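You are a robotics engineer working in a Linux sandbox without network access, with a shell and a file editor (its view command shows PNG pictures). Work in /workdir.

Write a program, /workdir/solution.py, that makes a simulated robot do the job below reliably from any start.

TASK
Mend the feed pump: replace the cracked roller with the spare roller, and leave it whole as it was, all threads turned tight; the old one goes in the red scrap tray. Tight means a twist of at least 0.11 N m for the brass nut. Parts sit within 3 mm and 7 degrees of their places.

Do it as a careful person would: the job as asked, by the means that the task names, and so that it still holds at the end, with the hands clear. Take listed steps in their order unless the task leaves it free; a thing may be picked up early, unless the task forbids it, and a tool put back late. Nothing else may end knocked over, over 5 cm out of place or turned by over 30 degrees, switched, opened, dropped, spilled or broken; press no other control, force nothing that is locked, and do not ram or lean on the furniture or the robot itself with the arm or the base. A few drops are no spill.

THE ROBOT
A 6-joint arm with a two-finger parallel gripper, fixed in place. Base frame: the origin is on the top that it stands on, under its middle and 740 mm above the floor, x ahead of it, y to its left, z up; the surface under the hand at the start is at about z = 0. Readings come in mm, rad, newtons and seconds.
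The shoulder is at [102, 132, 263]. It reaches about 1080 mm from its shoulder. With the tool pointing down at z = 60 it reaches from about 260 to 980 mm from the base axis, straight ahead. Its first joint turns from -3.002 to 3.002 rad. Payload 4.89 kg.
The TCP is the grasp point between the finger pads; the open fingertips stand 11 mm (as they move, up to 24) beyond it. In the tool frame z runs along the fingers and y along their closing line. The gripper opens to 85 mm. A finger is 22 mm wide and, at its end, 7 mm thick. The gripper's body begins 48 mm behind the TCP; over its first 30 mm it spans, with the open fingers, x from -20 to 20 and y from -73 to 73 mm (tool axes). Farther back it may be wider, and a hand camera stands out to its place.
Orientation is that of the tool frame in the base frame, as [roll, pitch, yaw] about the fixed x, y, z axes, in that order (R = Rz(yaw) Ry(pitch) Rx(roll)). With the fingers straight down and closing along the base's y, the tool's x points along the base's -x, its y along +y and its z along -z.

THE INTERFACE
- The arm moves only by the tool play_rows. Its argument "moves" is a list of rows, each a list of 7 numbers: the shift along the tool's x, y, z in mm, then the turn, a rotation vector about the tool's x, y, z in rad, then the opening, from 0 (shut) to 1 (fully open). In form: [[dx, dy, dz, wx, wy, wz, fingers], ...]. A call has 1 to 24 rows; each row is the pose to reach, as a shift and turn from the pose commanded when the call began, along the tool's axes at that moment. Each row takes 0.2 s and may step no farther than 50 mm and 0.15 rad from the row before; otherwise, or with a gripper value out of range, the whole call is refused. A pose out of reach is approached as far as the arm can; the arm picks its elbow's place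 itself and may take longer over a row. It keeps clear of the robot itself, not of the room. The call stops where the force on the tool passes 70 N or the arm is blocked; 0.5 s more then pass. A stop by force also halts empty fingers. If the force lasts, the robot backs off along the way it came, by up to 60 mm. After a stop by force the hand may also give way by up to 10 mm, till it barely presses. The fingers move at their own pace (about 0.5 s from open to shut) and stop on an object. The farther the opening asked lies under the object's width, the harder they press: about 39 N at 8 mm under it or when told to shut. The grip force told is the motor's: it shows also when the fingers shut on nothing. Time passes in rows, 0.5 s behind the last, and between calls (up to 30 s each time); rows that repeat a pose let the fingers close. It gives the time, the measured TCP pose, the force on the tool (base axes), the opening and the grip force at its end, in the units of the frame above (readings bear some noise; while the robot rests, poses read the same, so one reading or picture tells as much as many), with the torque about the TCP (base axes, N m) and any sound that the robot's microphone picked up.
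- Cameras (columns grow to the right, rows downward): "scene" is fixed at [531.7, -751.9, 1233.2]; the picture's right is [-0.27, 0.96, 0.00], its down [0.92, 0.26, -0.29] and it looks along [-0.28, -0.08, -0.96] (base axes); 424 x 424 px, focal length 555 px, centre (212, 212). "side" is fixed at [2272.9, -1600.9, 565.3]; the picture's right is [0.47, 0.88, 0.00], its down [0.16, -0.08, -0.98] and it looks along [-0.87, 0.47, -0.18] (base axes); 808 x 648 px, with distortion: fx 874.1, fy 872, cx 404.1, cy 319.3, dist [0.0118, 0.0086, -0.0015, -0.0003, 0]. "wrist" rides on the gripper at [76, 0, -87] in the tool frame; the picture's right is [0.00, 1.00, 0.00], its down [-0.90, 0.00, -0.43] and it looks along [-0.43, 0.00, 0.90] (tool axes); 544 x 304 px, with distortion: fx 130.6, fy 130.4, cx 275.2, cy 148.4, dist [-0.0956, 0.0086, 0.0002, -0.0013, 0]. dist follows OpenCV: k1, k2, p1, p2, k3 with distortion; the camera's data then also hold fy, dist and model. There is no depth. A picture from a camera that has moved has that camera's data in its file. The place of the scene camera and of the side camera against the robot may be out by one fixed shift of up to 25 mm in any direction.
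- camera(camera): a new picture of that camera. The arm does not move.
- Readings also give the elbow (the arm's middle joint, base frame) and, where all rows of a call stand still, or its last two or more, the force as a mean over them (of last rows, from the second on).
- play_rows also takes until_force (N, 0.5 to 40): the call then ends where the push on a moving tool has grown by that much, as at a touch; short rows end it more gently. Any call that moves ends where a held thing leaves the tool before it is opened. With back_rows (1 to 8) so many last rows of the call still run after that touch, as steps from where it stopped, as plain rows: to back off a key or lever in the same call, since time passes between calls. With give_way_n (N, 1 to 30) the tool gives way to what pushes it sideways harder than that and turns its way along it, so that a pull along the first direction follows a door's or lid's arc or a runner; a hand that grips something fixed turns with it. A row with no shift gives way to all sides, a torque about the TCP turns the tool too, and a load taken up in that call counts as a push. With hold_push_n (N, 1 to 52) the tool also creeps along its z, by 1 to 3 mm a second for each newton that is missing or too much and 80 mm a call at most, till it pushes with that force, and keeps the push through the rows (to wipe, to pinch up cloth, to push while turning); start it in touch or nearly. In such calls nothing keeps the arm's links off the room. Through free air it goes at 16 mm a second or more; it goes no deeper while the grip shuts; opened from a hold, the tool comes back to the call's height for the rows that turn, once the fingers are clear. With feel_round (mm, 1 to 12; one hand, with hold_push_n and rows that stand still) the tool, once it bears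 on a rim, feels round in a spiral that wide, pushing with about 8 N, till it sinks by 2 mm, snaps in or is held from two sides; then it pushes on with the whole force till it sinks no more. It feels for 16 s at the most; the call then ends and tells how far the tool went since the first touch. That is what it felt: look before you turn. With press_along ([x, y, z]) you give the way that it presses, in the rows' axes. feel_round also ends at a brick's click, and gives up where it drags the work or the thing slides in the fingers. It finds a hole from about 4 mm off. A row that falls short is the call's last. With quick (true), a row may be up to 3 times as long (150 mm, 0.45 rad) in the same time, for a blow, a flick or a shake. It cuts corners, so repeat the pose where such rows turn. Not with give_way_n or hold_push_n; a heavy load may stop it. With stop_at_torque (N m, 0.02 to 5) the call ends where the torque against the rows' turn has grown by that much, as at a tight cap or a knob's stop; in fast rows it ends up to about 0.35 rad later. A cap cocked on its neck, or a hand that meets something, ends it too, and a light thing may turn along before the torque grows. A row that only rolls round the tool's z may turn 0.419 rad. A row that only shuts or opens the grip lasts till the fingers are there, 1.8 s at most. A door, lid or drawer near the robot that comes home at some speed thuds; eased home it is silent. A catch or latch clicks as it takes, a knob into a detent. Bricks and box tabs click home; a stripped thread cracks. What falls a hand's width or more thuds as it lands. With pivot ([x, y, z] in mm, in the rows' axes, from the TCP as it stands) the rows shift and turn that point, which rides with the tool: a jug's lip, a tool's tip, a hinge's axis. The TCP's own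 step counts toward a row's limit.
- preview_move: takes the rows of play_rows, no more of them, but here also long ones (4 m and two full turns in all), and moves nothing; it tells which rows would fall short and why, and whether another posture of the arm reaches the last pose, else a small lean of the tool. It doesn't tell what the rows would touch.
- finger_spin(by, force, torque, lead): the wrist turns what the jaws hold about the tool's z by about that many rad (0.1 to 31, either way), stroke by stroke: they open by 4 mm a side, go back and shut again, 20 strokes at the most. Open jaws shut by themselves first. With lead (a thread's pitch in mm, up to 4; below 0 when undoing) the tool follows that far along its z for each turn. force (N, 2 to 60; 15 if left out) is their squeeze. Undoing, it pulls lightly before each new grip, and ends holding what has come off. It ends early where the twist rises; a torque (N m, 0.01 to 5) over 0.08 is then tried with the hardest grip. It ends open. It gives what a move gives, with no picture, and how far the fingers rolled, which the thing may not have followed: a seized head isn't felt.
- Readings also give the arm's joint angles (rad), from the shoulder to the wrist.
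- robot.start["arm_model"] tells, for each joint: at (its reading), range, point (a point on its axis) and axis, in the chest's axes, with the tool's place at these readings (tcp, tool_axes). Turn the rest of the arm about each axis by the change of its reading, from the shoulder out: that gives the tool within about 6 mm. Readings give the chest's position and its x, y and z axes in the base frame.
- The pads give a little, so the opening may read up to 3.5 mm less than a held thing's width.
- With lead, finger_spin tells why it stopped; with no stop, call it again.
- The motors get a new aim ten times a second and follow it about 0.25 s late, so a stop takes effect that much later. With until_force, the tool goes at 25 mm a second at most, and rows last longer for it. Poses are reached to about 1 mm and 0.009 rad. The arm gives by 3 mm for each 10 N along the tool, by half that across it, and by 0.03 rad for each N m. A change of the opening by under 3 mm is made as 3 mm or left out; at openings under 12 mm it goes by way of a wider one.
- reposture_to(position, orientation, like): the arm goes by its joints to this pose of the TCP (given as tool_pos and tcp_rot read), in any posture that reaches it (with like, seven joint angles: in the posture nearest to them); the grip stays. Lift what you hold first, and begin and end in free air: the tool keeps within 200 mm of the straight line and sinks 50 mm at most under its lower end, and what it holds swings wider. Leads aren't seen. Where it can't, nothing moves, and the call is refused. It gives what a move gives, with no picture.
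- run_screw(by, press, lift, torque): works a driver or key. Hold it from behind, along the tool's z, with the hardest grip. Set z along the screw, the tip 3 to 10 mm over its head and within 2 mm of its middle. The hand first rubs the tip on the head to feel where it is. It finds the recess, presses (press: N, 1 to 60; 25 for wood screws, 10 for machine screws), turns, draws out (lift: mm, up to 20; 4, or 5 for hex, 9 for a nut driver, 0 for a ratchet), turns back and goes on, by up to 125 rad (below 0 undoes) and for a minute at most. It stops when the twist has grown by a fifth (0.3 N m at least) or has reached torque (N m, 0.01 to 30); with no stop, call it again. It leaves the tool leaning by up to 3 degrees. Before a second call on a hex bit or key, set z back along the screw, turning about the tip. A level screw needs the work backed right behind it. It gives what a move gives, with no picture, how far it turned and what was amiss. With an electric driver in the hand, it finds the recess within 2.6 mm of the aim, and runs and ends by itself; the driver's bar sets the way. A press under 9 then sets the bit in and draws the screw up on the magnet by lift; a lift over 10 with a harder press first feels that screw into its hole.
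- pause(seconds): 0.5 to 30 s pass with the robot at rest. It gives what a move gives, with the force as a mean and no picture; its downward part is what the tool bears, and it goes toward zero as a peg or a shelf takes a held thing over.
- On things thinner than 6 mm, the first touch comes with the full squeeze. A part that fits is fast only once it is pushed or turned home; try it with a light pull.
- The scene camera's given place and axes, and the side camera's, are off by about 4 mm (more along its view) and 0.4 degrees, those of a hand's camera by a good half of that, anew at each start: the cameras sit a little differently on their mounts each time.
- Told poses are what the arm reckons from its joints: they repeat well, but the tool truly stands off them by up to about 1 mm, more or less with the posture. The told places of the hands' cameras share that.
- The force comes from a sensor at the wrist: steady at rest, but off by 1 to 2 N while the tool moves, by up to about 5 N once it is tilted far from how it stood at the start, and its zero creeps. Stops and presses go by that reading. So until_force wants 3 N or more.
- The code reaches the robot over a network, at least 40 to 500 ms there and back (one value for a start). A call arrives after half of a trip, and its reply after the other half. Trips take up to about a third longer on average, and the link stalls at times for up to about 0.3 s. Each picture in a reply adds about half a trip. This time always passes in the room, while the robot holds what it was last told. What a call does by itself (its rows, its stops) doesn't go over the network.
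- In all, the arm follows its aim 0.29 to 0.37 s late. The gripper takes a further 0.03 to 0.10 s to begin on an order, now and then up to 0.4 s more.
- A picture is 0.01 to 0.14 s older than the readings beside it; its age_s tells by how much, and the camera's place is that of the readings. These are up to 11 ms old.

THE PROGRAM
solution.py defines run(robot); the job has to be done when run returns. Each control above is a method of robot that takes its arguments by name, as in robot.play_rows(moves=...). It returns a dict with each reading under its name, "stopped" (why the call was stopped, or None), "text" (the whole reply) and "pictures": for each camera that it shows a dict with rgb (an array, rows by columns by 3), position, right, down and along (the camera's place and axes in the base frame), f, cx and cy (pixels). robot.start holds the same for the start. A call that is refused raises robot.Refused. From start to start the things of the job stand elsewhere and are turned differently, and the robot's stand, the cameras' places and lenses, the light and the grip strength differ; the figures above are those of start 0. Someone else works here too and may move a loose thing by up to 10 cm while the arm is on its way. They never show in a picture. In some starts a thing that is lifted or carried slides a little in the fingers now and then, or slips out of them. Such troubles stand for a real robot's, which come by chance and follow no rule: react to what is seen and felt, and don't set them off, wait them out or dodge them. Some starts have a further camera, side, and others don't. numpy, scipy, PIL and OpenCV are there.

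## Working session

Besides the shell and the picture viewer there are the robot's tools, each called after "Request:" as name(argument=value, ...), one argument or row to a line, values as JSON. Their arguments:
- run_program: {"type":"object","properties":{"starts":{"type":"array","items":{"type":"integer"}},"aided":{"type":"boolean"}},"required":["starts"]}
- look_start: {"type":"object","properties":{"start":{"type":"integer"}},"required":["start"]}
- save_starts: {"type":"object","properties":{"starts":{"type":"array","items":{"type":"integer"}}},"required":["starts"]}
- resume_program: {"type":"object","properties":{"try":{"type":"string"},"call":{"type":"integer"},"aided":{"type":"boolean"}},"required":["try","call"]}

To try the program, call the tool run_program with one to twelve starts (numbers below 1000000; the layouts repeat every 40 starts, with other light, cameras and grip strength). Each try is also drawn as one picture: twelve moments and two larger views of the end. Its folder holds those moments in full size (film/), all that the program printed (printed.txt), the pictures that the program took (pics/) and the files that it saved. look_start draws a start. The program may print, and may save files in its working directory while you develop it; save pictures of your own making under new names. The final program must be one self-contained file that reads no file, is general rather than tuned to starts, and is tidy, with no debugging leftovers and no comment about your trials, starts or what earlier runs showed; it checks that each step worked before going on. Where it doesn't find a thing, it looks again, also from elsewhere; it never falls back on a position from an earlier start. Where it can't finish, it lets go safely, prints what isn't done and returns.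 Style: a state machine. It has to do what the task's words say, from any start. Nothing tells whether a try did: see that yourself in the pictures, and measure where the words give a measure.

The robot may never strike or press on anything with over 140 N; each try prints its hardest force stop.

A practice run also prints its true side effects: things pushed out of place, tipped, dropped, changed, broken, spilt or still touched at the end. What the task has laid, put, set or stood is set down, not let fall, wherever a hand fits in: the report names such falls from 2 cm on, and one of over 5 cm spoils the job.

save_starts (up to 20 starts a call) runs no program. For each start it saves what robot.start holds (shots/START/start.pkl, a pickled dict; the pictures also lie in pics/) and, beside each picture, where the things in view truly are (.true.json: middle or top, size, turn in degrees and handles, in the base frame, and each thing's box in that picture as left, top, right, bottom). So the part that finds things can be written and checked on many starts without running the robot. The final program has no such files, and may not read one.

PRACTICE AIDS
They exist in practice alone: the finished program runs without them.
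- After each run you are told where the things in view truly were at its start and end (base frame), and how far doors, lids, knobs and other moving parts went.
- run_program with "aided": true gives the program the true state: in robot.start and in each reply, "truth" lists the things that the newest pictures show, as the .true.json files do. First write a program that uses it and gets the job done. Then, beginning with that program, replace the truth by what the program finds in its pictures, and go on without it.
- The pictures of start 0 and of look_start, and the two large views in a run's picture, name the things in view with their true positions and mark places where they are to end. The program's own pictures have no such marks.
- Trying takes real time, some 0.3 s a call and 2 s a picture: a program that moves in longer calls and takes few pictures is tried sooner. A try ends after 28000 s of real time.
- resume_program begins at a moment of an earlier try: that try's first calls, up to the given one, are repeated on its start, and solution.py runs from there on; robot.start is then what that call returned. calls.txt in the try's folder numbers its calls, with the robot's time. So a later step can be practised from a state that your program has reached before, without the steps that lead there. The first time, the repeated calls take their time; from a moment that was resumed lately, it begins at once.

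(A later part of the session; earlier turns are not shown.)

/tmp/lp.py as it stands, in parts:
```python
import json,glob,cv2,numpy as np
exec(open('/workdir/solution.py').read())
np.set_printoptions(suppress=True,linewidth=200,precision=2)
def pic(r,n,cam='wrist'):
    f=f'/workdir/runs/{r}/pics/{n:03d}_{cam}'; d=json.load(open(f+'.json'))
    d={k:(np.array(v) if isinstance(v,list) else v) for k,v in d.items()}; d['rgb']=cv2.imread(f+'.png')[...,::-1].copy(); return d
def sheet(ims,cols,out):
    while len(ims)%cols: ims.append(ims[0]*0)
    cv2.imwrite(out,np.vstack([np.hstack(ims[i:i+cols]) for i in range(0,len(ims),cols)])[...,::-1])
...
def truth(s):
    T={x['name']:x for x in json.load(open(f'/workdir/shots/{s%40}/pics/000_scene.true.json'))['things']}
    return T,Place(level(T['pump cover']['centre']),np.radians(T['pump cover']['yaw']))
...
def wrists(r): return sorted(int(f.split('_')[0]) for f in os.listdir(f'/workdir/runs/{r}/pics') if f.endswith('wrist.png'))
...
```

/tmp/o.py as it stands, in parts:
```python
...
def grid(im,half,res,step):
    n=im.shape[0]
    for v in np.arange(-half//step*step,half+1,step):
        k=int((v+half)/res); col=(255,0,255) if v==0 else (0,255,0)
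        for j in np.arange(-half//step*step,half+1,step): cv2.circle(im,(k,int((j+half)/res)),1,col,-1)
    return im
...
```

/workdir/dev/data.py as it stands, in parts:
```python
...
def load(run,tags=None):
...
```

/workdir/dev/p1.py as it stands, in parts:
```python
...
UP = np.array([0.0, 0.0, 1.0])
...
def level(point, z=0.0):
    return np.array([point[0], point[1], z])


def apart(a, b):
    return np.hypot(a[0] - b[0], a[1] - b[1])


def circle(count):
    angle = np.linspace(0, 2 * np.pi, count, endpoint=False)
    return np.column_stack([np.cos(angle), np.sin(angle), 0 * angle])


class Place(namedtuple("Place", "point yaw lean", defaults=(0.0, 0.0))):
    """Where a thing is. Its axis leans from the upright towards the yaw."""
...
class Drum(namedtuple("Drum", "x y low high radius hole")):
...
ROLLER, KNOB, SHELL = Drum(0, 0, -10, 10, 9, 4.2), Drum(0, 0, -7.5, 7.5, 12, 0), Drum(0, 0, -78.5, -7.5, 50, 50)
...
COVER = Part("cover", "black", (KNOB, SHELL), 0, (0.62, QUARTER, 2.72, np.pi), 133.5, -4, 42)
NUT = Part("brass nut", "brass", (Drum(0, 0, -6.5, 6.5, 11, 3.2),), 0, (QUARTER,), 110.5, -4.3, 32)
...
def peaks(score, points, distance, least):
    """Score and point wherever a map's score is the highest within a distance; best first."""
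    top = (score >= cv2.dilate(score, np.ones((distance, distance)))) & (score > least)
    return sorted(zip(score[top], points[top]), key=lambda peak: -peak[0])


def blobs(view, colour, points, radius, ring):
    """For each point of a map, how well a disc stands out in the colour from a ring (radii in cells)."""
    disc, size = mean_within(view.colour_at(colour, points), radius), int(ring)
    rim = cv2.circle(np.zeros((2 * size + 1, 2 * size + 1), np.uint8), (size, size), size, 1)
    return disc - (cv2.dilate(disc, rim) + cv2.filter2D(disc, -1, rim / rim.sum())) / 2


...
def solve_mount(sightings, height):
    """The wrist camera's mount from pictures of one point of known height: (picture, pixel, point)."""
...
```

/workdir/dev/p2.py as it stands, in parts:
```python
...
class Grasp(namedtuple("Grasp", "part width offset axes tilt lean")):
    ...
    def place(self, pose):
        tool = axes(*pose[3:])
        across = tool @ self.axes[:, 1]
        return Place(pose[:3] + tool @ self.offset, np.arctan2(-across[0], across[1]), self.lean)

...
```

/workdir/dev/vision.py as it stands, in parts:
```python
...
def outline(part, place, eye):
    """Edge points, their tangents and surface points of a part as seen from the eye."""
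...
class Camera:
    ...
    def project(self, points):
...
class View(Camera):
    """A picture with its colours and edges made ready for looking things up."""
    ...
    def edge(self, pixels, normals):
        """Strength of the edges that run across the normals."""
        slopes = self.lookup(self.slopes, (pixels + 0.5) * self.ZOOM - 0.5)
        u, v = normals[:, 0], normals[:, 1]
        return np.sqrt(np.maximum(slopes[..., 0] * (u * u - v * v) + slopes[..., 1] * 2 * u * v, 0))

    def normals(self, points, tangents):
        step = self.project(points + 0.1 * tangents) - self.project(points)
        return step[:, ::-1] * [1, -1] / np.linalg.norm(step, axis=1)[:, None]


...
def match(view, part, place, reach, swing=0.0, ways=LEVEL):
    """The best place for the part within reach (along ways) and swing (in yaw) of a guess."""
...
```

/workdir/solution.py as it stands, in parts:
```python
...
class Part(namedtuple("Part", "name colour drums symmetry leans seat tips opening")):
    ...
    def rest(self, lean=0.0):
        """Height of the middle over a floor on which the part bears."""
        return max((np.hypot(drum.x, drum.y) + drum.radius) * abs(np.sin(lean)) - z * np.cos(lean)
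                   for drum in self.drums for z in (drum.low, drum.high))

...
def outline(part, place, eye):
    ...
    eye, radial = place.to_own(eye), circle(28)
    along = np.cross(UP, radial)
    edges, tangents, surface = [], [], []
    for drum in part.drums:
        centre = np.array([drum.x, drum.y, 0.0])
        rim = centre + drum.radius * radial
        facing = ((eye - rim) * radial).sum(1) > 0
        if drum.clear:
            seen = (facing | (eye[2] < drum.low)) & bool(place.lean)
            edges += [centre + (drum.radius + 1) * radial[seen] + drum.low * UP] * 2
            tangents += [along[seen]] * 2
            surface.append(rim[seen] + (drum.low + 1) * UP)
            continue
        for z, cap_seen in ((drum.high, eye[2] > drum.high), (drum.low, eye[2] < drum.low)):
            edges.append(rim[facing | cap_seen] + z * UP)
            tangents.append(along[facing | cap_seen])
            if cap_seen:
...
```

```bash
cd /workdir; cat > /tmp/cov_set.py <<'E'
# collects wrist pictures of run 042 in which the cover stands on the mat close below the camera
exec(open('/tmp/lp.py').read())
import pickle,sys
from multiprocessing import Pool
def work(r):
    s=int(r.split('start')[1]); T,F=truth(s); out=[]
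    for n in wrists(r):
        p=pic(r,n); v=View(p)
        if v.eye[2]>300: continue
        pts=grid(Place(level(v.eye),0),(110,110),82,2)
        b=blobs(v,'black',pts,6,34)
        for sc,pt in peaks(b,pts,15,0.3)[:3]:
            if apart(pt,F.point)<110: continue
            m=match(v,COVER,Place(level(pt,78.5)),8)
            ring=m.place.point+51*circle(40)-78.5*UP
            nm=v.normals(ring,np.cross(UP,circle(40))); px=v.project(ring)
            prof=v.edge(px+np.linspace(-1.5,1.5,7)[:,None,None]*nm,nm).max(0)
            if m.sure: out.append((r,n,m.place.point,round(m.score,2),round(float(np.median(prof)),1),round(apart(v.eye,m.place.point)),round(v.eye[2])))
    return out
R=[r for r in sorted(os.listdir('runs')) if r.startswith('042_')]
with Pool(4) as P: res=sum(P.map(work,R),[])
for x in res: print(x)
pickle.dump(res,open('/tmp/cov_set.pkl','wb'))
E
nproc; python3 /tmp/cov_set.py
```

```text
2
('042_start5000', 26, array([ 156.54, -650.23,   78.5 ]), np.float64(0.18), 1.3, 78, 270)
('042_start5000', 61, array([ -87.58, -797.46,   78.5 ]), np.float64(0.31), 2.2, 2, 209)
('042_start5000', 151, array([ 181.57, -872.69,   78.5 ]), np.float64(0.34), 1.4, 118, 225)
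('042_start5000', 176, array([ 186.33, -861.44,   78.5 ]), np.float64(0.24), 0.7, 106, 207)
('042_start5000', 178, array([ 185.61, -862.08,   78.5 ]), np.float64(0.25), 1.0, 107, 207)
('042_start5000', 200, array([ 416.62, -811.22,   78.5 ]), np.float64(0.23), 1.0, 121, 184)
('042_start5000', 200, array([ 533.09, -812.34,   78.5 ]), np.float64(0.19), 0.7, 121, 184)
('042_start5000', 200, array([ 446.46, -804.42,   78.5 ]), np.float64(0.25), 1.5, 103, 184)
('042_start5000', 202, array([ 187.39, -862.7 ,   78.5 ]), np.float64(0.23), 1.2, 106, 207)
('042_start5000', 223, array([ 186.99, -864.58,   78.5 ]), np.float64(0.24), 1.2, 108, 207)
('042_start5000', 225, array([ 188.41, -861.86,   78.5 ]), np.float64(0.23), 1.4, 105, 207)
('042_start5000', 251, array([ 182.31, -872.96,   78.5 ]), np.float64(0.33), 1.4, 118, 225)
('042_start5000', 313, array([ -87.82, -797.49,   78.5 ]), np.float64(0.28), 2.1, 0, 209)
('042_start5000', 313, array([-117.67, -898.93,   78.5 ]), np.float64(0.28), 1.4, 106, 209)
('042_start5000', 316, array([ -87.07, -792.98,   78.5 ]), np.float64(0.27), 4.3, 72, 216)
('042_start5000', 316, array([-125.67, -828.94,   78.5 ]), np.float64(0.32), 2.2, 115, 216)
('042_start5002', 59, array([ -60.58, -744.83,   78.5 ]), np.float64(0.72), 3.5, 4, 209)
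('042_start5002', 59, array([ -10.8 , -866.64,   78.5 ]), np.float64(0.24), 0.6, 127, 209)
('042_start5002', 205, array([ 115.  , -806.35,   78.5 ]), np.float64(0.18), 0.7, 101, 148)
('042_start5002', 301, array([ -60.7 , -744.81,   78.5 ]), np.float64(0.77), 3.8, 4, 209)
('042_start5002', 304, array([ -60.74, -745.47,   78.5 ]), np.float64(0.43), 6.6, 73, 216)
('042_start5004', 62, array([ 819.37, -119.48,   78.5 ]), np.float64(0.39), 2.9, 1, 209)
('042_start5004', 224, array([862.51, 192.35,  78.5 ]), np.float64(0.3), 0.6, 108, 207)
('042_start5004', 303, array([ 819.48, -119.37,   78.5 ]), np.float64(0.42), 3.0, 1, 209)
('042_start5004', 307, array([ 819.05, -120.09,   78.5 ]), np.float64(0.33), 7.0, 78, 216)
('042_start5004', 307, array([ 849.83, -160.07,   78.5 ]), np.float64(0.25), 1.4, 116, 216)
('042_start5008', 12, array([ 657.  , -523.05,   78.5 ]), np.float64(0.16), 0.4, 117, 174)
('042_start5008', 62, array([ 541.18, -596.73,   78.5 ]), np.float64(0.25), 1.9, 3, 208)
('042_start5008', 62, array([ 588.37, -694.48,   78.5 ]), np.float64(0.29), 0.4, 110, 208)
('042_start5008', 62, array([ 650.42, -645.56,   78.5 ]), np.float64(0.18), 0.5, 120, 208)
('042_start5008', 67, array([ 774.25, -457.21,   78.5 ]), np.float64(0.24), 0.7, 118, 241)
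('042_start5008', 150, array([ 824.65, -404.72,   78.5 ]), np.float64(0.34), 0.5, 113, 225)
('042_start5008', 175, array([ 825.4 , -405.81,   78.5 ]), np.float64(0.23), 0.6, 114, 207)
('042_start5008', 175, array([ 777.56, -448.43,   78.5 ]), np.float64(0.25), 0.7, 112, 207)
('042_start5008', 177, array([ 825.25, -406.2 ,   78.5 ]), np.float64(0.22), 0.6, 114, 206)
('042_start5008', 177, array([ 777.76, -449.57,   78.5 ]), np.float64(0.25), 0.5, 113, 206)
('042_start5008', 201, array([ 781.66, -451.16,   78.5 ]), np.float64(0.21), 0.2, 116, 206)
('042_start5008', 201, array([ 824.38, -407.67,   78.5 ]), np.float64(0.24), 0.6, 115, 206)
('042_start5008', 228, array([ 780.5 , -449.92,   78.5 ]), np.float64(0.26), 0.4, 114, 207)
('042_start5008', 253, array([ 826.6 , -406.99,   78.5 ]), np.float64(0.23), 0.5, 116, 222)
('042_start5008', 256, array([ 824.33, -405.05,   78.5 ]), np.float64(0.31), 0.6, 113, 223)
('042_start5008', 306, array([ 828.98, -407.26,   78.5 ]), np.float64(0.26), 0.5, 119, 238)
('042_start5008', 306, array([ 782.08, -458.18,   78.5 ]), np.float64(0.25), 0.8, 122, 238)
('042_start5008', 308, array([ 830.75, -408.63,   78.5 ]), np.float64(0.25), 0.6, 121, 241)
('042_start5008', 310, array([ 542.06, -598.25,   78.5 ]), np.float64(0.23), 2.2, 4, 208)
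('042_start5008', 310, array([ 596.58, -703.71,   78.5 ]), np.float64(0.18), 0.5, 122, 208)
('042_start5008', 314, array([ 535.64, -591.15,   78.5 ]), np.float64(0.25), 3.8, 69, 215)
('042_start5008', 314, array([ 587.07, -589.54,   78.5 ]), np.float64(0.33), 0.6, 110, 215)
('042_start5009', 64, array([ -88.6 , -789.36,   78.5 ]), np.float64(0.78), 4.5, 3, 210)
('042_start5009', 64, array([-130.18, -909.67,   78.5 ]), np.float64(0.2), 1.3, 124, 210)
('042_start5009', 196, array([ 443.63, -806.47,   78.5 ]), np.float64(0.31), 0.8, 105, 184)
('042_start5009', 196, array([ 502.73, -808.03,   78.5 ]), np.float64(0.24), 1.3, 106, 184)
('042_start5009', 198, array([ 243.64, -862.83,   78.5 ]), np.float64(0.34), 1.0, 106, 208)
('042_start5009', 203, array([ 152.46, -873.16,   78.5 ]), np.float64(0.16), 1.5, 104, 147)
('042_start5009', 203, array([  63.09, -820.77,   78.5 ]), np.float64(0.18), 1.8, 105, 147)
('042_start5009', 253, array([  19.73, -805.2 ,   78.5 ]), np.float64(0.19), 2.0, 102, 144)
('042_start5009', 304, array([ -88.88, -789.44,   78.5 ]), np.float64(0.77), 4.2, 4, 209)
('042_start5009', 307, array([ -88.81, -790.58,   78.5 ]), np.float64(0.51), 6.5, 74, 216)
('042_start5010', 61, array([ 418.23, -842.35,   78.5 ]), np.float64(0.25), 0.6, 107, 208)
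('042_start5010', 61, array([ 490.24, -793.93,   78.5 ]), np.float64(0.2), 0.8, 123, 208)
('042_start5010', 61, array([ 373.41, -742.01,   78.5 ]), np.float64(0.37), 2.2, 5, 208)
('042_start5010', 66, array([ 688.22, -542.17,   78.5 ]), np.float64(0.28), 0.9, 116, 241)
('042_start5010', 66, array([ 627.14, -602.75,   78.5 ]), np.float64(0.22), 0.9, 119, 241)
('042_start5010', 149, array([ 633.03, -594.78,   78.5 ]), np.float64(0.17), 0.7, 114, 225)
('042_start5010', 172, array([ 687.27, -547.73,   78.5 ]), np.float64(0.2), 0.9, 118, 207)
('042_start5010', 174, array([ 687.42, -548.03,   78.5 ]), np.float64(0.19), 1.0, 118, 207)
('042_start5010', 190, array([ 830.48, -218.65,   78.5 ]), np.float64(0.16), 1.7, 101, 154)
('042_start5010', 198, array([ 798.44, -409.38,   78.5 ]), np.float64(0.18), 1.2, 90, 144)
('042_start5010', 200, array([ 685.73, -549.27,   78.5 ]), np.float64(0.19), 0.9, 117, 208)
('042_start5010', 205, array([ 535.93, -628.51,   78.5 ]), np.float64(0.19), 1.2, 88, 148)
('042_start5010', 244, array([ 682.38, -545.76,   78.5 ]), np.float64(0.24), 0.8, 113, 224)
('042_start5010', 246, array([ 682.87, -546.03,   78.5 ]), np.float64(0.25), 0.6, 114, 225)
('042_start5010', 252, array([ 770.41, -419.1 ,   78.5 ]), np.float64(0.16), 0.6, 93, 143)
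('042_start5010', 295, array([ 693.2 , -548.86,   78.5 ]), np.float64(0.27), 0.7, 124, 239)
('042_start5010', 295, array([ 632.49, -594.8 ,   78.5 ]), np.float64(0.26), 1.1, 115, 239)
('042_start5010', 297, array([ 683.8 , -546.43,   78.5 ]), np.float64(0.34), 1.0, 114, 241)
('042_start5010', 299, array([ 373.95, -742.07,   78.5 ]), np.float64(0.4), 2.1, 4, 208)
('042_start5010', 299, array([ 484.4 , -799.03,   78.5 ]), np.float64(0.23), 0.8, 120, 208)
('042_start5010', 302, array([ 372.69, -741.03,   78.5 ]), np.float64(0.28), 5.1, 71, 216)
('042_start5010', 302, array([ 371.76, -796.26,   78.5 ]), np.float64(0.21), 1.2, 117, 216)
('042_start5010', 302, array([ 422.72, -735.15,   78.5 ]), np.float64(0.25), 0.7, 108, 216)
('042_start5012', 12, array([ 625.86, -654.55,   78.5 ]), np.float64(0.2), 0.5, 111, 175)
('042_start5012', 59, array([ 520.03, -745.59,   78.5 ]), np.float64(0.33), 8.1, 72, 209)
('042_start5012', 66, array([ 520.71, -746.93,   78.5 ]), np.float64(0.35), 9.9, 82, 249)
('042_start5012', 154, array([ 520.47, -746.01,   78.5 ]), np.float64(0.34), 8.9, 81, 249)
('042_start5012', 156, array([ 772.32, -482.47,   78.5 ]), np.float64(0.29), 0.7, 133, 226)
('042_start5012', 179, array([ 761.74, -477.34,   78.5 ]), np.float64(0.2), 0.8, 121, 207)
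('042_start5012', 181, array([ 762.34, -477.45,   78.5 ]), np.float64(0.21), 0.8, 122, 207)
('042_start5012', 205, array([ 760.4 , -478.17,   78.5 ]), np.float64(0.21), 0.6, 120, 207)
('042_start5012', 222, array([ 519.86, -746.19,   78.5 ]), np.float64(0.41), 8.4, 79, 248)
('042_start5012', 224, array([ 757.44, -479.83,   78.5 ]), np.float64(0.2), 0.5, 120, 208)
('042_start5012', 231, array([ 757.56, -480.1 ,   78.5 ]), np.float64(0.18), 0.7, 121, 208)
('042_start5012', 249, array([ 759.98, -477.7 ,   78.5 ]), np.float64(0.17), 0.9, 119, 207)
('042_start5012', 274, array([ 771.11, -481.59,   78.5 ]), np.float64(0.3), 0.6, 131, 224)
('042_start5012', 333, array([ 520.24, -745.2 ,   78.5 ]), np.float64(0.3), 8.5, 73, 209)
('042_start5012', 333, array([ 579.1 , -749.56,   78.5 ]), np.float64(0.25), 0.6, 123, 209)
('042_start5012', 347, array([ 520.28, -746.41,   78.5 ]), np.float64(0.35), 8.5, 82, 249)
('042_start5012', 349, array([ 519.35, -745.19,   78.5 ]), np.float64(0.29), 7.0, 72, 209)
('042_start5012', 349, array([ 575.57, -751.8 ,   78.5 ]), np.float64(0.18), 0.8, 121, 209)
('042_start5012', 349, array([ 523.66, -806.49,   78.5 ]), np.float64(0.17), 0.7, 125, 209)
('042_start5012', 353, array([ 519.73, -744.83,   78.5 ]), np.float64(0.31), 6.3, 71, 208)
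('042_start5012', 353, array([ 576.22, -752.33,   78.5 ]), np.float64(0.2), 0.8, 121, 208)
('042_start5012', 366, array([ 520.32, -746.64,   78.5 ]), np.float64(0.35), 8.1, 83, 248)
('042_start5012', 368, array([ 520.22, -746.24,   78.5 ]), np.float64(0.38), 8.3, 80, 248)
('042_start5012', 372, array([ 519.81, -745.34,   78.5 ]), np.float64(0.29), 6.9, 73, 210)
('042_start5012', 372, array([ 577.05, -751.64,   78.5 ]), np.float64(0.19), 0.8, 122, 210)
('042_start5012', 385, array([ 521.  , -746.72,   78.5 ]), np.float64(0.36), 9.8, 82, 250)
('042_start5012', 387, array([ 520.56, -746.26,   78.5 ]), np.float64(0.38), 8.3, 79, 250)
('042_start5012', 391, array([ 520.56, -746.81,   78.5 ]), np.float64(0.37), 9.0, 79, 250)
('042_start5012', 394, array([ 519.68, -745.3 ,   78.5 ]), np.float64(0.34), 7.1, 72, 217)
('042_start5012', 412, array([ 528.45, -765.8 ,   78.5 ]), np.float64(0.41), 9.4, 67, 244)
('042_start5012', 412, array([ 575.96, -742.4 ,   78.5 ]), np.float64(0.32), 0.8, 120, 244)
('042_start5012', 415, array([ 525.58, -762.44,   78.5 ]), np.float64(0.38), 9.4, 73, 244)
('042_start5012', 419, array([ 525.33, -761.15,   78.5 ]), np.float64(0.27), 6.8, 73, 209)
('042_start5012', 419, array([ 580.52, -766.91,   78.5 ]), np.float64(0.21), 0.7, 121, 209)
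('042_start5012', 419, array([ 528.31, -822.11,   78.5 ]), np.float64(0.17), 1.0, 125, 209)
('042_start5015', 25, array([ 610.32, -266.06,   78.5 ]), np.float64(0.17), 1.7, 64, 270)
('042_start5015', 60, array([ 742.61, -468.32,   78.5 ]), np.float64(0.75), 3.4, 3, 208)
('042_start5015', 197, array([817.1 ,  22.87,  78.5 ]), np.float64(0.16), 1.6, 102, 145)
('042_start5015', 300, array([ 742.47, -468.3 ,   78.5 ]), np.float64(0.74), 3.1, 2, 209)
('042_start5015', 303, array([ 743.54, -468.29,   78.5 ]), np.float64(0.48), 5.5, 75, 216)
('042_start5020', 12, array([ 428.11, -818.33,   78.5 ]), np.float64(0.17), 0.2, 111, 176)
('042_start5020', 12, array([ 454.78, -815.7 ,   78.5 ]), np.float64(0.18), 0.2, 121, 176)
('042_start5020', 64, array([ -90.82, -788.72,   78.5 ]), np.float64(0.46), 2.3, 3, 209)
('042_start5020', 64, array([ -44.81, -910.09,   78.5 ]), np.float64(0.23), 0.4, 127, 209)
('042_start5020', 198, array([ 411.49, -813.36,   78.5 ]), np.float64(0.16), 0.5, 123, 185)
('042_start5020', 206, array([ 495.46, -794.38,   78.5 ]), np.float64(0.18), 1.4, 149, 169)
('042_start5020', 304, array([ -90.62, -788.6 ,   78.5 ]), np.float64(0.46), 2.4, 5, 210)
('042_start5020', 307, array([ -91.52, -788.47,   78.5 ]), np.float64(0.31), 6.1, 72, 217)
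('042_start5028', 25, array([ 254.98, -609.9 ,   78.5 ]), np.float64(0.21), 0.6, 62, 271)
('042_start5028', 62, array([ 805.63, -531.04,   78.5 ]), np.float64(0.3), 0.5, 122, 244)
('042_start5028', 382, array([ 643.82, -610.7 ,   78.5 ]), np.float64(0.35), 7.0, 75, 216)
('042_start5033', 13, array([ 359.07, -797.89,   78.5 ]), np.float64(0.18), 0.7, 115, 175)
('042_start5033', 13, array([ 272.81, -797.69,   78.5 ]), np.float64(0.17), 1.8, 114, 175)
('042_start5033', 63, array([-133.57, -794.25,   78.5 ]), np.float64(0.3), 3.7, 2, 209)
('042_start5033', 176, array([ 197.83, -861.14,   78.5 ]), np.float64(0.34), 0.7, 106, 207)
('042_start5033', 199, array([ 195.76, -861.53,   78.5 ]), np.float64(0.27), 0.7, 106, 208)
('042_start5033', 201, array([ 373.07, -795.79,   78.5 ]), np.float64(0.23), 0.9, 118, 181)
('042_start5033', 213, array([ 371.77, -796.1 ,   78.5 ]), np.float64(0.21), 1.2, 118, 181)
('042_start5033', 221, array([ 193.63, -858.78,   78.5 ]), np.float64(0.31), 0.9, 106, 208)
('042_start5033', 327, array([-133.2 , -794.73,   78.5 ]), np.float64(0.37), 3.7, 1, 209)
('042_start5033', 330, array([-132.9 , -789.73,   78.5 ]), np.float64(0.26), 5.7, 72, 215)
('042_start5034', 12, array([  71.91, -900.67,   78.5 ]), np.float64(0.22), 0.4, 106, 176)
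('042_start5034', 63, array([-142.93, -792.52,   78.5 ]), np.float64(0.48), 2.1, 3, 210)
('042_start5034', 63, array([-179.56, -889.92,   78.5 ]), np.float64(0.19), 0.5, 103, 210)
('042_start5034', 68, array([ 115.6 , -875.64,   78.5 ]), np.float64(0.24), 0.6, 125, 242)
('042_start5034', 152, array([ 127.85, -865.32,   78.5 ]), np.float64(0.25), 0.4, 110, 226)
('042_start5034', 174, array([ 128.98, -862.54,   78.5 ]), np.float64(0.35), 0.2, 108, 208)
('042_start5034', 176, array([ 129.05, -862.36,   78.5 ]), np.float64(0.33), 0.2, 108, 207)
('042_start5034', 199, array([ 131.02, -863.15,   78.5 ]), np.float64(0.36), 0.5, 107, 208)
('042_start5034', 246, array([ 128.77, -862.53,   78.5 ]), np.float64(0.24), 0.5, 108, 224)
('042_start5034', 248, array([ 128.27, -864.81,   78.5 ]), np.float64(0.24), 0.5, 109, 225)
('042_start5034', 303, array([-143.15, -792.42,   78.5 ]), np.float64(0.48), 1.9, 4, 209)
('042_start5034', 303, array([-176.98, -898.07,   78.5 ]), np.float64(0.3), 0.2, 109, 209)
('042_start5034', 306, array([-143.51, -794.04,   78.5 ]), np.float64(0.32), 5.4, 76, 216)
```

```bash
cd /workdir; cat > /tmp/cov_eval.py <<'E'
import sys,pickle,json,cv2
src=open('/workdir/solution.py').read()
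def variant(c):
    ns={}
    s=src if c is None else src.replace("seen = (facing | (eye[2] < drum.low)) & bool(place.lean)", f"seen = (facing | (radial @ eye > {c} * np.hypot(*eye[:2])) | (eye[2] < drum.low)) & bool(place.lean)")
    exec(s,ns); return ns
exec(open('/tmp/lp.py').read())
V=[variant(c) for c in (None,0.6,0.3,0.0)]
res=[x for x in pickle.load(open('/tmp/cov_set.pkl','rb')) if x[5]<85 and x[4]>=1.9]
for r,n,pt,*rest in res:
    p=pic(r,n); line_=f"{r[9:]} {n:3d} off {rest[2]:2d} "
    for k,ns in enumerate(V):
        v=ns['View'](p); C=ns['COVER']; sc=[]
        for lean in (0,*C.leans):
            z=C.rest(lean); g=ns['Place'](v.eye+(pt-v.eye)*(z-v.eye[2])/(pt[2]-v.eye[2]),0.0,lean)
            s=ns['match'](v,C,g,8,np.pi if lean%np.pi else 0); sc.append(s.score*(1.1 if lean else 1))
        if not k: line_+=f"up {sc[0]:.2f} "
        j=1+int(np.argmax(sc[1:])); line_+=f"| {sc[j]:.2f}@{C.leans[j-1]:.1f}{'!' if sc[j]>sc[0] else ' '}"
    print(line_,flush=True)
E
time python3 /tmp/cov_eval.py
```

```text
5000  61 off  2 up 0.27 | 0.17@0.6 | 0.14@0.6 | 0.12@0.6 | 0.11@0.6 
5000 313 off  0 up 0.29 | 0.14@0.6 | 0.15@0.6 | 0.13@0.6 | 0.11@0.6 
5000 316 off 72 up 0.25 | 0.42@0.6!| 0.22@1.6 | 0.22@1.6 | 0.17@0.6 
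5002  59 off  4 up 0.72 | 0.17@0.6 | 0.10@1.6 | 0.12@0.6 | 0.10@0.6 
5002 301 off  4 up 0.77 | 0.19@0.6 | 0.13@0.6 | 0.12@0.6 | 0.09@1.6 
5002 304 off 73 up 0.41 | 0.39@0.6 | 0.25@0.6 | 0.19@0.6 | 0.21@0.6 
5004  62 off  1 up 0.39 | 0.17@0.6 | 0.15@0.6 | 0.16@0.6 | 0.13@0.6 
5004 303 off  1 up 0.41 | 0.15@0.6 | 0.15@0.6 | 0.16@0.6 | 0.13@0.6 
5004 307 off 78 up 0.29 | 0.45@0.6!| 0.22@0.6 | 0.18@0.6 | 0.21@0.6 
5008  62 off  3 up 0.25 | 0.15@0.6 | 0.14@0.6 | 0.11@0.6 | 0.10@1.6 
5008 310 off  4 up 0.23 | 0.17@0.6 | 0.14@0.6 | 0.11@0.6 | 0.10@1.6 
5008 314 off 69 up 0.25 | 0.29@0.6!| 0.21@1.6 | 0.21@1.6 | 0.20@1.6 
5009  64 off  3 up 0.78 | 0.16@0.6 | 0.14@0.6 | 0.11@0.6 | 0.09@0.6 
5009 304 off  4 up 0.78 | 0.16@0.6 | 0.14@0.6 | 0.12@1.6 | 0.11@0.6 
5009 307 off 74 up 0.51 | 0.49@0.6 | 0.30@0.6 | 0.24@0.6 | 0.24@0.6 
5010  61 off  5 up 0.36 | 0.17@0.6 | 0.16@0.6 | 0.14@0.6 | 0.12@0.6 
5010 299 off  4 up 0.39 | 0.18@0.6 | 0.17@0.6 | 0.14@0.6 | 0.13@0.6 
5010 302 off 71 up 0.28 | 0.30@0.6!| 0.19@0.6 | 0.17@0.6 | 0.15@1.6 
5012  59 off 72 up 0.35 | 0.46@0.6!| 0.20@0.6 | 0.18@0.6 | 0.20@0.6 
5012  66 off 82 up 0.38 | 0.37@0.6 | 0.20@0.6 | 0.20@1.6 | 0.21@1.6 
5012 154 off 81 up 0.35 | 0.37@0.6!| 0.20@1.6 | 0.20@1.6 | 0.20@1.6 
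5012 222 off 79 up 0.41 | 0.38@0.6 | 0.24@0.6 | 0.23@0.6 | 0.19@1.6 
5012 333 off 73 up 0.36 | 0.43@0.6!| 0.19@1.6 | 0.19@1.6 | 0.25@0.6 
5012 347 off 82 up 0.36 | 0.39@0.6!| 0.22@0.6 | 0.23@0.6 | 0.23@1.6 
5012 349 off 72 up 0.34 | 0.30@0.6 | 0.23@0.6 | 0.17@0.6 | 0.16@1.6 
5012 353 off 71 up 0.28 | 0.32@0.6!| 0.20@0.6 | 0.16@0.6 | 0.23@0.6 
5012 366 off 83 up 0.38 | 0.35@0.6 | 0.20@0.6 | 0.22@0.6 | 0.21@1.6 
5012 368 off 80 up 0.38 | 0.39@0.6!| 0.23@0.6 | 0.23@0.6 | 0.21@1.6 
5012 372 off 73 up 0.35 | 0.45@0.6!| 0.22@0.6 | 0.18@0.6 | 0.16@1.6 
5012 385 off 82 up 0.40 | 0.38@0.6 | 0.25@1.6 | 0.25@1.6 | 0.22@1.6 
5012 387 off 79 up 0.38 | 0.40@0.6!| 0.22@1.6 | 0.22@1.6 | 0.22@1.6 
5012 391 off 79 up 0.37 | 0.38@0.6!| 0.23@0.6 | 0.22@0.6 | 0.23@1.6 
5012 394 off 72 up 0.33 | 0.48@0.6!| 0.21@0.6 | 0.24@0.6 | 0.22@0.6 
5012 412 off 67 up 0.41 | 0.30@0.6 | 0.20@1.6 | 0.20@1.6 | 0.20@1.6 
5012 415 off 73 up 0.39 | 0.34@0.6 | 0.20@0.6 | 0.18@0.6 | 0.18@1.6 
5012 419 off 73 up 0.29 | 0.35@0.6!| 0.25@0.6 | 0.19@1.6 | 0.18@0.6 
5015  60 off  3 up 0.75 | 0.18@0.6 | 0.17@0.6 | 0.16@0.6 | 0.13@0.6 
5015 300 off  2 up 0.74 | 0.18@0.6 | 0.17@0.6 | 0.15@0.6 | 0.13@0.6 
5015 303 off 75 up 0.47 | 0.51@0.6!| 0.26@0.6 | 0.26@0.6 | 0.22@0.6 
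5020  64 off  3 up 0.46 | 0.14@0.6 | 0.12@0.6 | 0.11@0.6 | 0.09@0.6 
5020 304 off  5 up 0.47 | 0.17@0.6 | 0.14@0.6 | 0.12@0.6 | 0.10@0.6 
5020 307 off 72 up 0.32 | 0.44@0.6!| 0.18@0.6 | 0.18@1.6 | 0.19@0.6 
5028 382 off 75 up 0.34 | 0.43@0.6!| 0.22@0.6 | 0.19@0.6 | 0.18@0.6 
5033  63 off  2 up 0.32 | 0.16@0.6 | 0.14@0.6 | 0.12@0.6 | 0.10@0.6 
5033 327 off  1 up 0.36 | 0.14@0.6 | 0.14@0.6 | 0.12@0.6 | 0.10@0.6 
5033 330 off 72 up 0.23 | 0.41@0.6!| 0.19@0.6 | 0.15@0.6 | 0.20@0.6 
5034  63 off  3 up 0.50 | 0.12@0.6 | 0.10@0.6 | 0.09@0.6 | 0.09@1.6 
5034 303 off  4 up 0.48 | 0.12@0.6 | 0.11@0.6 | 0.10@0.6 | 0.09@0.6 
5034 306 off 76 up 0.24 | 0.44@0.6!| 0.20@0.6 | 0.22@0.6 | 0.19@0.6 
real	3m47.205s
user	3m46.089s
sys	0m0.418s
```

```bash
cd /workdir; cat > /tmp/knob.py <<'E'
exec(open('/tmp/lp.py').read())
import pickle
res=[x for x in pickle.load(open('/tmp/cov_set.pkl','rb')) if x[5]<85 and x[4]>=1.9]
obl=[(View(pic(r,n)),pt) for r,n,pt,_,_,d,_ in res if d>60]
top=[(View(pic(r,n)),pt) for r,n,pt,_,_,d,_ in res if d<10]
print(len(obl),len(top))
for rad in (11,11.5,12):
  for low,high in ((-7.5,7.5),(-5.5,7.5),(-3.5,7.5),(-1.5,7.5),(-7.5,4.5),(-7.5,2.5)):
    C=COVER._replace(drums=(Drum(0,0,low,high,rad,0),SHELL))
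    a=[match(v,C,Place(pt),4).edge for v,pt in obl]; b=[match(v,C,Place(pt),4).edge for v,pt in top]
    print(rad,low,high,'oblique %.3f min %.2f  top %.3f min %.2f'%(np.mean(a),min(a),np.mean(b),min(b)),flush=True)
ims=[]
for r,n in (('042_start5009',307),('042_start5002',304),('042_start5015',303),('042_start5009',304),('042_start5033',330),('042_start5008',310)):
    p=pic(r,n); v=View(p); pt=[x[2] for x in res if x[0]==r and x[1]==n][0]
    u=v.project(pt[None])[0].astype(int); x0,y0=u-24; Z=12
    c=p['rgb'][y0:y0+48,x0:x0+48].astype(float); c=np.clip(255*(c/c.max())**0.6,0,255).astype(np.uint8)
    crop=cv2.resize(c,None,fx=Z,fy=Z,interpolation=cv2.INTER_CUBIC)
    for q in v.project(pt+outline(COVER,Place(pt),v.eye)[0]): cv2.circle(crop,tuple((((q-[x0,y0])+.5)*Z).astype(int).tolist()),2,(0,255,0),-1)
    ims.append(crop)
sheet(ims,3,'/tmp/knob.png')
E
time python3 /tmp/knob.py
```

```text
29 20
11 -7.5 7.5 oblique 0.469 min 0.39  top 0.417 min 0.18
11 -5.5 7.5 oblique 0.497 min 0.33  top 0.417 min 0.18
11 -3.5 7.5 oblique 0.484 min 0.32  top 0.417 min 0.18
11 -1.5 7.5 oblique 0.447 min 0.31  top 0.417 min 0.18
11 -7.5 4.5 oblique 0.426 min 0.27  top 0.365 min 0.20
11 -7.5 2.5 oblique 0.353 min 0.23  top 0.344 min 0.24
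11.5 -7.5 7.5 oblique 0.447 min 0.32  top 0.561 min 0.32
11.5 -5.5 7.5 oblique 0.501 min 0.29  top 0.561 min 0.32
11.5 -3.5 7.5 oblique 0.550 min 0.27  top 0.561 min 0.32
11.5 -1.5 7.5 oblique 0.552 min 0.32  top 0.561 min 0.32
11.5 -7.5 4.5 oblique 0.540 min 0.34  top 0.483 min 0.24
11.5 -7.5 2.5 oblique 0.481 min 0.29  top 0.442 min 0.25
12 -7.5 7.5 oblique 0.350 min 0.23  top 0.486 min 0.23
12 -5.5 7.5 oblique 0.385 min 0.22  top 0.486 min 0.23
12 -3.5 7.5 oblique 0.424 min 0.15  top 0.486 min 0.23
12 -1.5 7.5 oblique 0.469 min 0.23  top 0.486 min 0.23
12 -7.5 4.5 oblique 0.483 min 0.27  top 0.560 min 0.28
12 -7.5 2.5 oblique 0.555 min 0.31  top 0.566 min 0.32
real	0m9.613s
user	0m9.379s
sys	0m0.458s
```

View /tmp/knob.png

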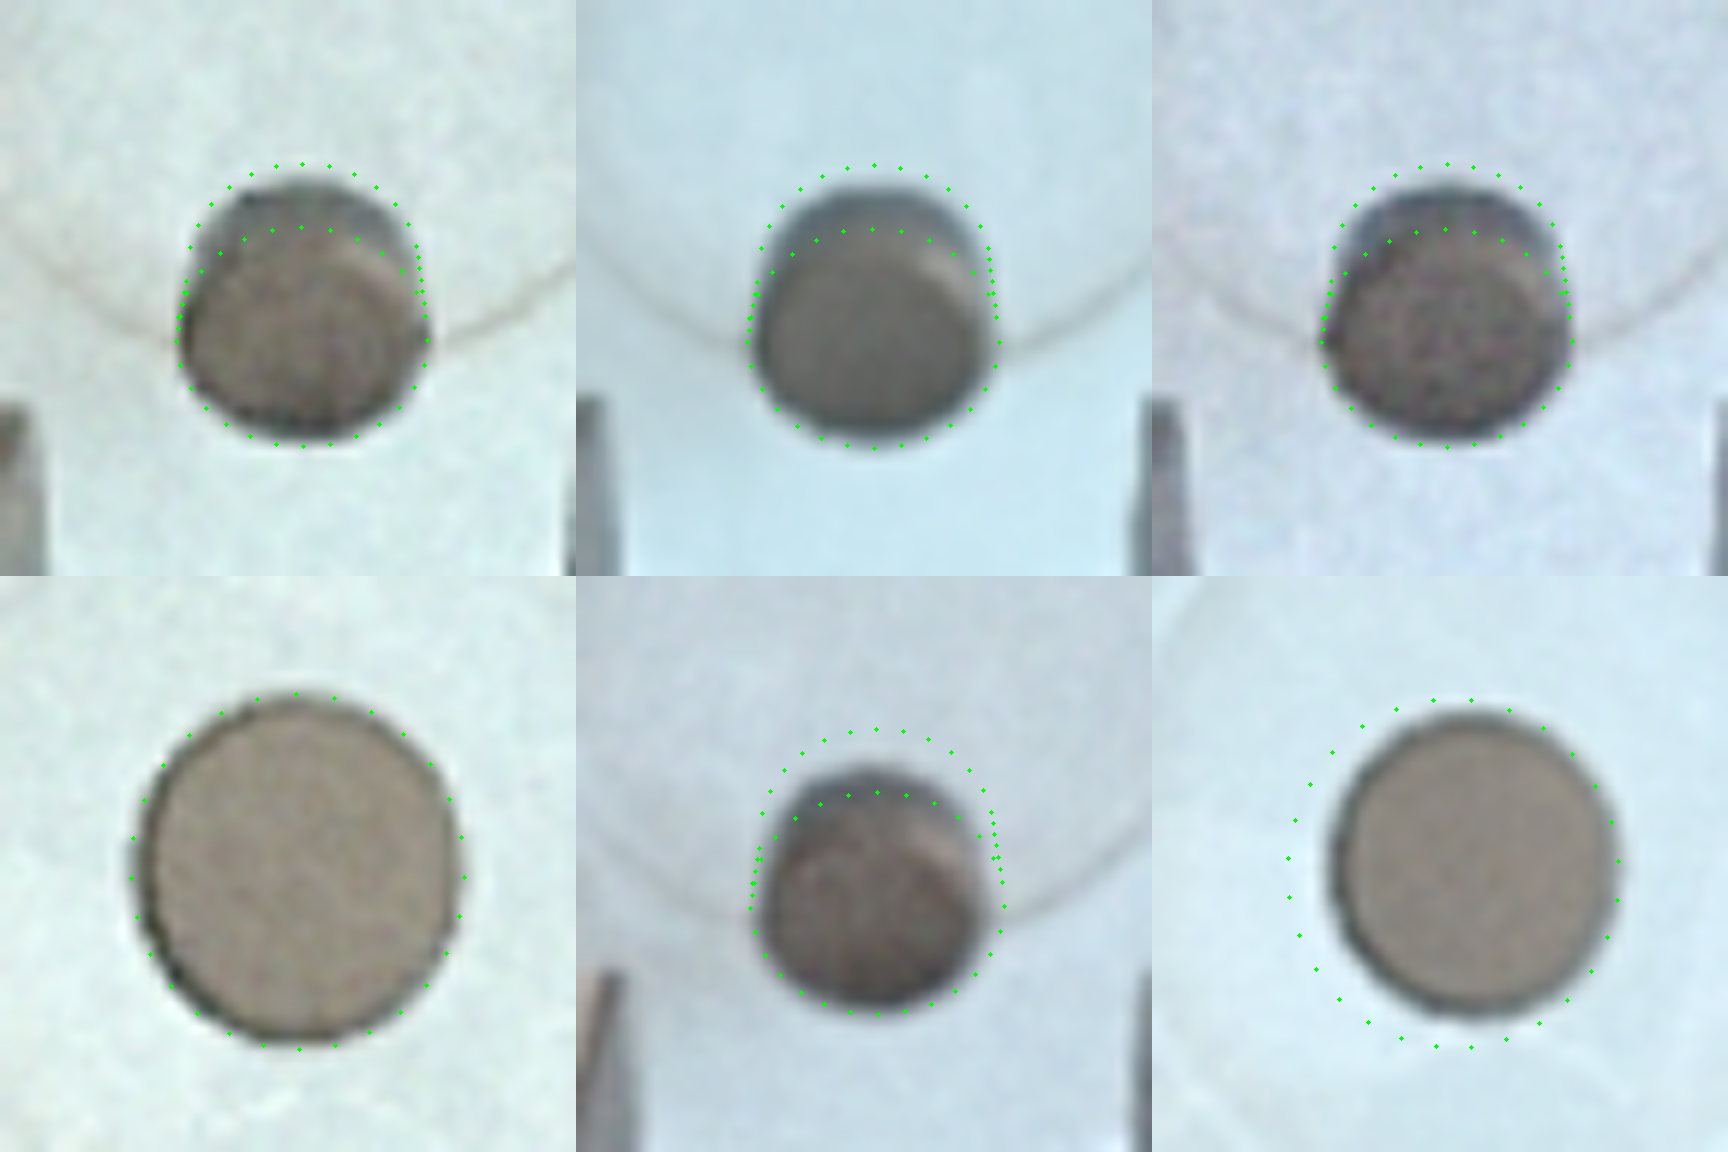

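```bash
cd /workdir; cat > /tmp/knob2.py <<'E'
exec(open('/tmp/lp.py').read())
import pickle
res=[x for x in pickle.load(open('/tmp/cov_set.pkl','rb')) if x[5]<85 and x[4]>=1.9]
R=np.arange(9.5,13,.25)
def best(v,pt,low=-7.5):
    sc=[match(v,COVER._replace(drums=(Drum(0,0,low,7.5,r,0),SHELL)),Place(pt),4) for r in R]
    k=int(np.argmax([s.edge for s in sc])); old=sc[10]
    return f"r{R[k]:.2f} e{sc[k].edge:.2f} (old e{old.edge:.2f} d{apart(old.place.point,sc[k].place.point):.1f})"
for r in [r for r in sorted(os.listdir('runs')) if r.startswith('042_')]:
    s=int(r.split('start')[1]); T,F=truth(s); out=[]
    for n in wrists(r):
        p=pic(r,n)
        if n<45 and apart(p['position'],F.point)<12 and p['position'][2]<280 and len(out)<2: out.append(best(View(p),level(F.point,133.5)))
    out+=['mat '+best(View(pic(r,x[1])),x[2]) for x in res if x[0]==r and x[5]<10][:1]
    print(s%40,T['pump cover']['size'],'f %.1f'%p['f'],*out)
import collections
print(collections.Counter(str([(k,truth(s)[0][k]['size']) for k in ('pump cover',)]) for s in range(40)))
E
python3 /tmp/knob2.py; head -c 600 runs/042_start5008/calls.txt
```

```text
0 [102.0, 102.0, 86.0] f 130.6 r11.25 e0.53 (old e0.26 d0.7) r11.25 e0.55 (old e0.27 d0.7) mat r11.00 e0.73 (old e0.27 d1.1)
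2 [102.0, 102.0, 86.0] f 130.6 r12.00 e0.62 (old e0.62 d0.0) r12.00 e0.64 (old e0.64 d0.0) mat r12.00 e0.72 (old e0.72 d0.0)
4 [102.0, 102.0, 86.0] f 130.6 r11.50 e0.64 (old e0.35 d0.2) r11.50 e0.65 (old e0.41 d0.1) mat r11.50 e0.76 (old e0.39 d0.4)
8 [102.0, 102.0, 86.0] f 130.6 r10.75 e0.59 (old e0.22 d1.3) r11.00 e0.56 (old e0.22 d1.5) mat r10.75 e0.73 (old e0.25 d1.5)
9 [102.0, 102.0, 86.0] f 130.6 r12.25 e0.65 (old e0.60 d0.1) r12.25 e0.67 (old e0.63 d0.0) mat r12.00 e0.78 (old e0.78 d0.0)
10 [102.0, 102.0, 86.0] f 130.6 r11.50 e0.56 (old e0.38 d0.2) r11.75 e0.57 (old e0.43 d0.1) mat r11.50 e0.72 (old e0.36 d0.2)
12 [102.0, 102.0, 86.0] f 130.6 r11.50 e0.61 (old e0.42 d0.2) r11.50 e0.62 (old e0.39 d0.1)
15 [102.0, 102.0, 86.0] f 130.6 r12.00 e0.63 (old e0.63 d0.0) r12.00 e0.65 (old e0.65 d0.0) mat r12.00 e0.75 (old e0.75 d0.0)
20 [102.0, 102.0, 86.0] f 130.6 r11.75 e0.57 (old e0.49 d0.0) r11.75 e0.57 (old e0.51 d0.0) mat r11.50 e0.68 (old e0.46 d0.1)
28 [102.0, 102.0, 86.0] f 130.6 r12.00 e0.56 (old e0.56 d0.0) r12.00 e0.55 (old e0.55 d0.0)
33 [102.0, 102.0, 86.0] f 130.6 r11.50 e0.57 (old e0.33 d0.1) r11.50 e0.60 (old e0.38 d0.0) mat r11.25 e0.72 (old e0.32 d0.5)
34 [102.0, 102.0, 86.0] f 130.6 r12.00 e0.50 (old e0.50 d0.0) r12.00 e0.51 (old e0.51 d0.0) mat r11.75 e0.67 (old e0.50 d0.1)
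Counter({"[('pump cover', [102.0, 102.0, 86.0])]": 40})
1 1.3 s play_rows
2 1.4 s camera
3 2.5 s play_rows
4 5.5 s play_rows
5 5.6 s camera
6 7.7 s play_rows
7 7.8 s camera
8 8.9 s play_rows
9 9.0 s camera
10 11.6 s play_rows
11 11.8 s camera
12 13.6 s play_rows
13 15.0 s play_rows
14 15.1 s camera
15 18.8 s play_rows
16 18.9 s camera
17 22.6 s play_rows
18 22.7 s camera
19 26.4 s play_rows
20 26.5 s camera
21 28.2 s play_rows
22 28.3 s camera
23 31.1 s play_rows
24 31.3 s camera
25 34.1 s play_rows
26 34.3 s camera
27 37.1 s play_rows
28 37.3 s camera
29 42.1 s play_rows
30 42.3 s camera
31 44.2 s play_rows
32 44.3 s camera
33 45.6 s play_rows
34 
```

```bash
cd /workdir; cat > /tmp/knob3.py <<'E'
exec(open('/tmp/lp.py').read())
R=np.arange(10.25,12.8,.5)
def shaped(r,high): return COVER._replace(drums=(Drum(0,0,-7.5,high,r,0),SHELL))
def fit(v,pt,high):
    if high is None: return match(v,COVER,Place(pt),8)
    return max((match(v,shaped(r,high),Place(pt),8) for r in R),key=lambda s:s.score)
tot={}
for r in [r for r in sorted(os.listdir('runs')) if r.startswith('042_')]:
    s=int(r.split('start')[1]); T,F=truth(s); W=wrists(r); P={n:pic(r,n) for n in W}
    near=[n for n in W if n<45 and P[n]['position'][2]<290 and apart(P[n]['position'],F.point)<90]
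    cal=near[1:8]; V={n:View(P[n]) for n in near[:8]}
    pt=fit(V[near[0]],level(F.point,133.5),6).place.point; out=[]
    for high in (None,7.5,6,4.5):
        S=[fit(V[n],pt,high) for n in cal]
        mount,mis=solve_mount([(P[n],V[n].project(x.place.point),x.place.point) for n,x in zip(cal,S)],133.5)
        # agreement of the pump's axis as told by knob, nut, retainer, seen with this mount
        k=fit(View(P[near[0]],mount),pt,high).place.point
        nn=[n for n in W if 55<n<140 and apart(P[n]['position'],F.point)<12 and P[n]['position'][2]<260][0]
        u=match(View(P[nn],mount),NUT,Place(level(pt,NUT.seat)),8).place.point
        ob=[n for n in W if n>nn][0]; w=match(View(P[ob],mount),NUT,Place(level(pt,NUT.seat)),8).place.point
        row=(np.mean([x.edge for x in S]),mis,apart(k,u),apart(u,w),mount[2],np.linalg.norm(mount[:3])); tot.setdefault(high,[]).append(row)
        out.append('e%.2f m%.2f k-n%.1f n-n%.1f'%row[:4])
    v=View(P[nn],mount); sc=[match(v,NUT._replace(drums=(NUT.drums[0]._replace(radius=q),)),Place(u),3).edge for q in np.arange(9.5,12.6,.25)]
    print(s%40,' | '.join(out),'nut r',9.5+.25*np.argmax(sc),flush=True)
for h,v in tot.items(): print(h,np.mean(v,0),np.max(v,0))
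E
time python3 /tmp/knob3.py
```

```text
0 e0.27 m0.17 k-n0.3 n-n2.0 | e0.49 m0.11 k-n0.1 n-n0.2 | e0.52 m0.09 k-n0.1 n-n0.3 | e0.53 m0.07 k-n0.1 n-n0.9 nut r 11.0
2 e0.54 m0.09 k-n0.3 n-n0.3 | e0.53 m0.08 k-n0.3 n-n0.2 | e0.56 m0.07 k-n0.2 n-n0.8 | e0.59 m0.07 k-n0.2 n-n1.4 nut r 10.75
4 e0.37 m0.11 k-n0.8 n-n0.8 | e0.53 m0.07 k-n0.7 n-n0.2 | e0.57 m0.05 k-n0.7 n-n0.9 | e0.59 m0.06 k-n0.7 n-n1.4 nut r 10.75
8 e0.25 m0.23 k-n0.4 n-n1.7 | e0.51 m0.09 k-n0.4 n-n0.1 | e0.51 m0.09 k-n0.5 n-n0.8 | e0.55 m0.08 k-n0.5 n-n1.7 nut r 10.75
9 e0.57 m0.04 k-n0.1 n-n0.1 | e0.56 m0.04 k-n0.1 n-n0.2 | e0.60 m0.03 k-n0.1 n-n0.7 | e0.63 m0.03 k-n0.1 n-n1.4 nut r 10.75
10 e0.37 m0.07 k-n0.4 n-n1.7 | e0.48 m0.14 k-n0.4 n-n0.4 | e0.50 m0.11 k-n0.4 n-n0.8 | e0.53 m0.12 k-n0.4 n-n1.3 nut r 10.75
12 e0.38 m0.16 k-n0.2 n-n1.0 | e0.51 m0.06 k-n0.1 n-n0.2 | e0.55 m0.05 k-n0.1 n-n0.9 | e0.59 m0.04 k-n0.1 n-n1.6 nut r 10.5
15 e0.54 m0.12 k-n0.3 n-n0.3 | e0.53 m0.09 k-n0.3 n-n0.3 | e0.57 m0.09 k-n0.3 n-n0.9 | e0.59 m0.10 k-n0.3 n-n1.5 nut r 10.75
20 e0.40 m0.12 k-n0.4 n-n0.5 | e0.50 m0.08 k-n0.4 n-n0.2 | e0.52 m0.07 k-n0.5 n-n0.9 | e0.53 m0.06 k-n0.5 n-n1.4 nut r 10.75
28 e0.45 m0.05 k-n0.6 n-n0.6 | e0.47 m0.09 k-n0.6 n-n0.6 | e0.51 m0.06 k-n0.6 n-n0.4 | e0.52 m0.06 k-n0.6 n-n0.4 nut r 10.75
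33 e0.34 m0.09 k-n0.5 n-n0.7 | e0.51 m0.08 k-n0.5 n-n0.9 | e0.53 m0.06 k-n0.5 n-n0.5 | e0.55 m0.05 k-n0.5 n-n1.6 nut r 10.75
34 e0.38 m0.08 k-n0.2 n-n0.3 | e0.47 m0.09 k-n0.3 n-n0.4 | e0.49 m0.07 k-n0.3 n-n1.0 | e0.51 m0.09 k-n0.2 n-n1.3 nut r 11.0
None [ 0.4   0.11  0.37  0.83 -1.19  4.56] [ 0.57  0.23  0.76  2.01  3.18 15.93]
7.5 [ 0.51  0.08  0.35  0.32 -1.48  4.71] [ 0.56  0.14  0.7   0.92  3.11 13.21]
6 [ 0.53  0.07  0.36  0.75 -0.33  4.4 ] [ 0.6   0.11  0.72  0.97  4.29 11.58]
4.5 [0.56 0.07 0.35 1.32 0.66 4.36] [ 0.63  0.12  0.73  1.67  5.32 10.27]
real	0m34.550s
user	0m34.371s
sys	0m0.330s
```

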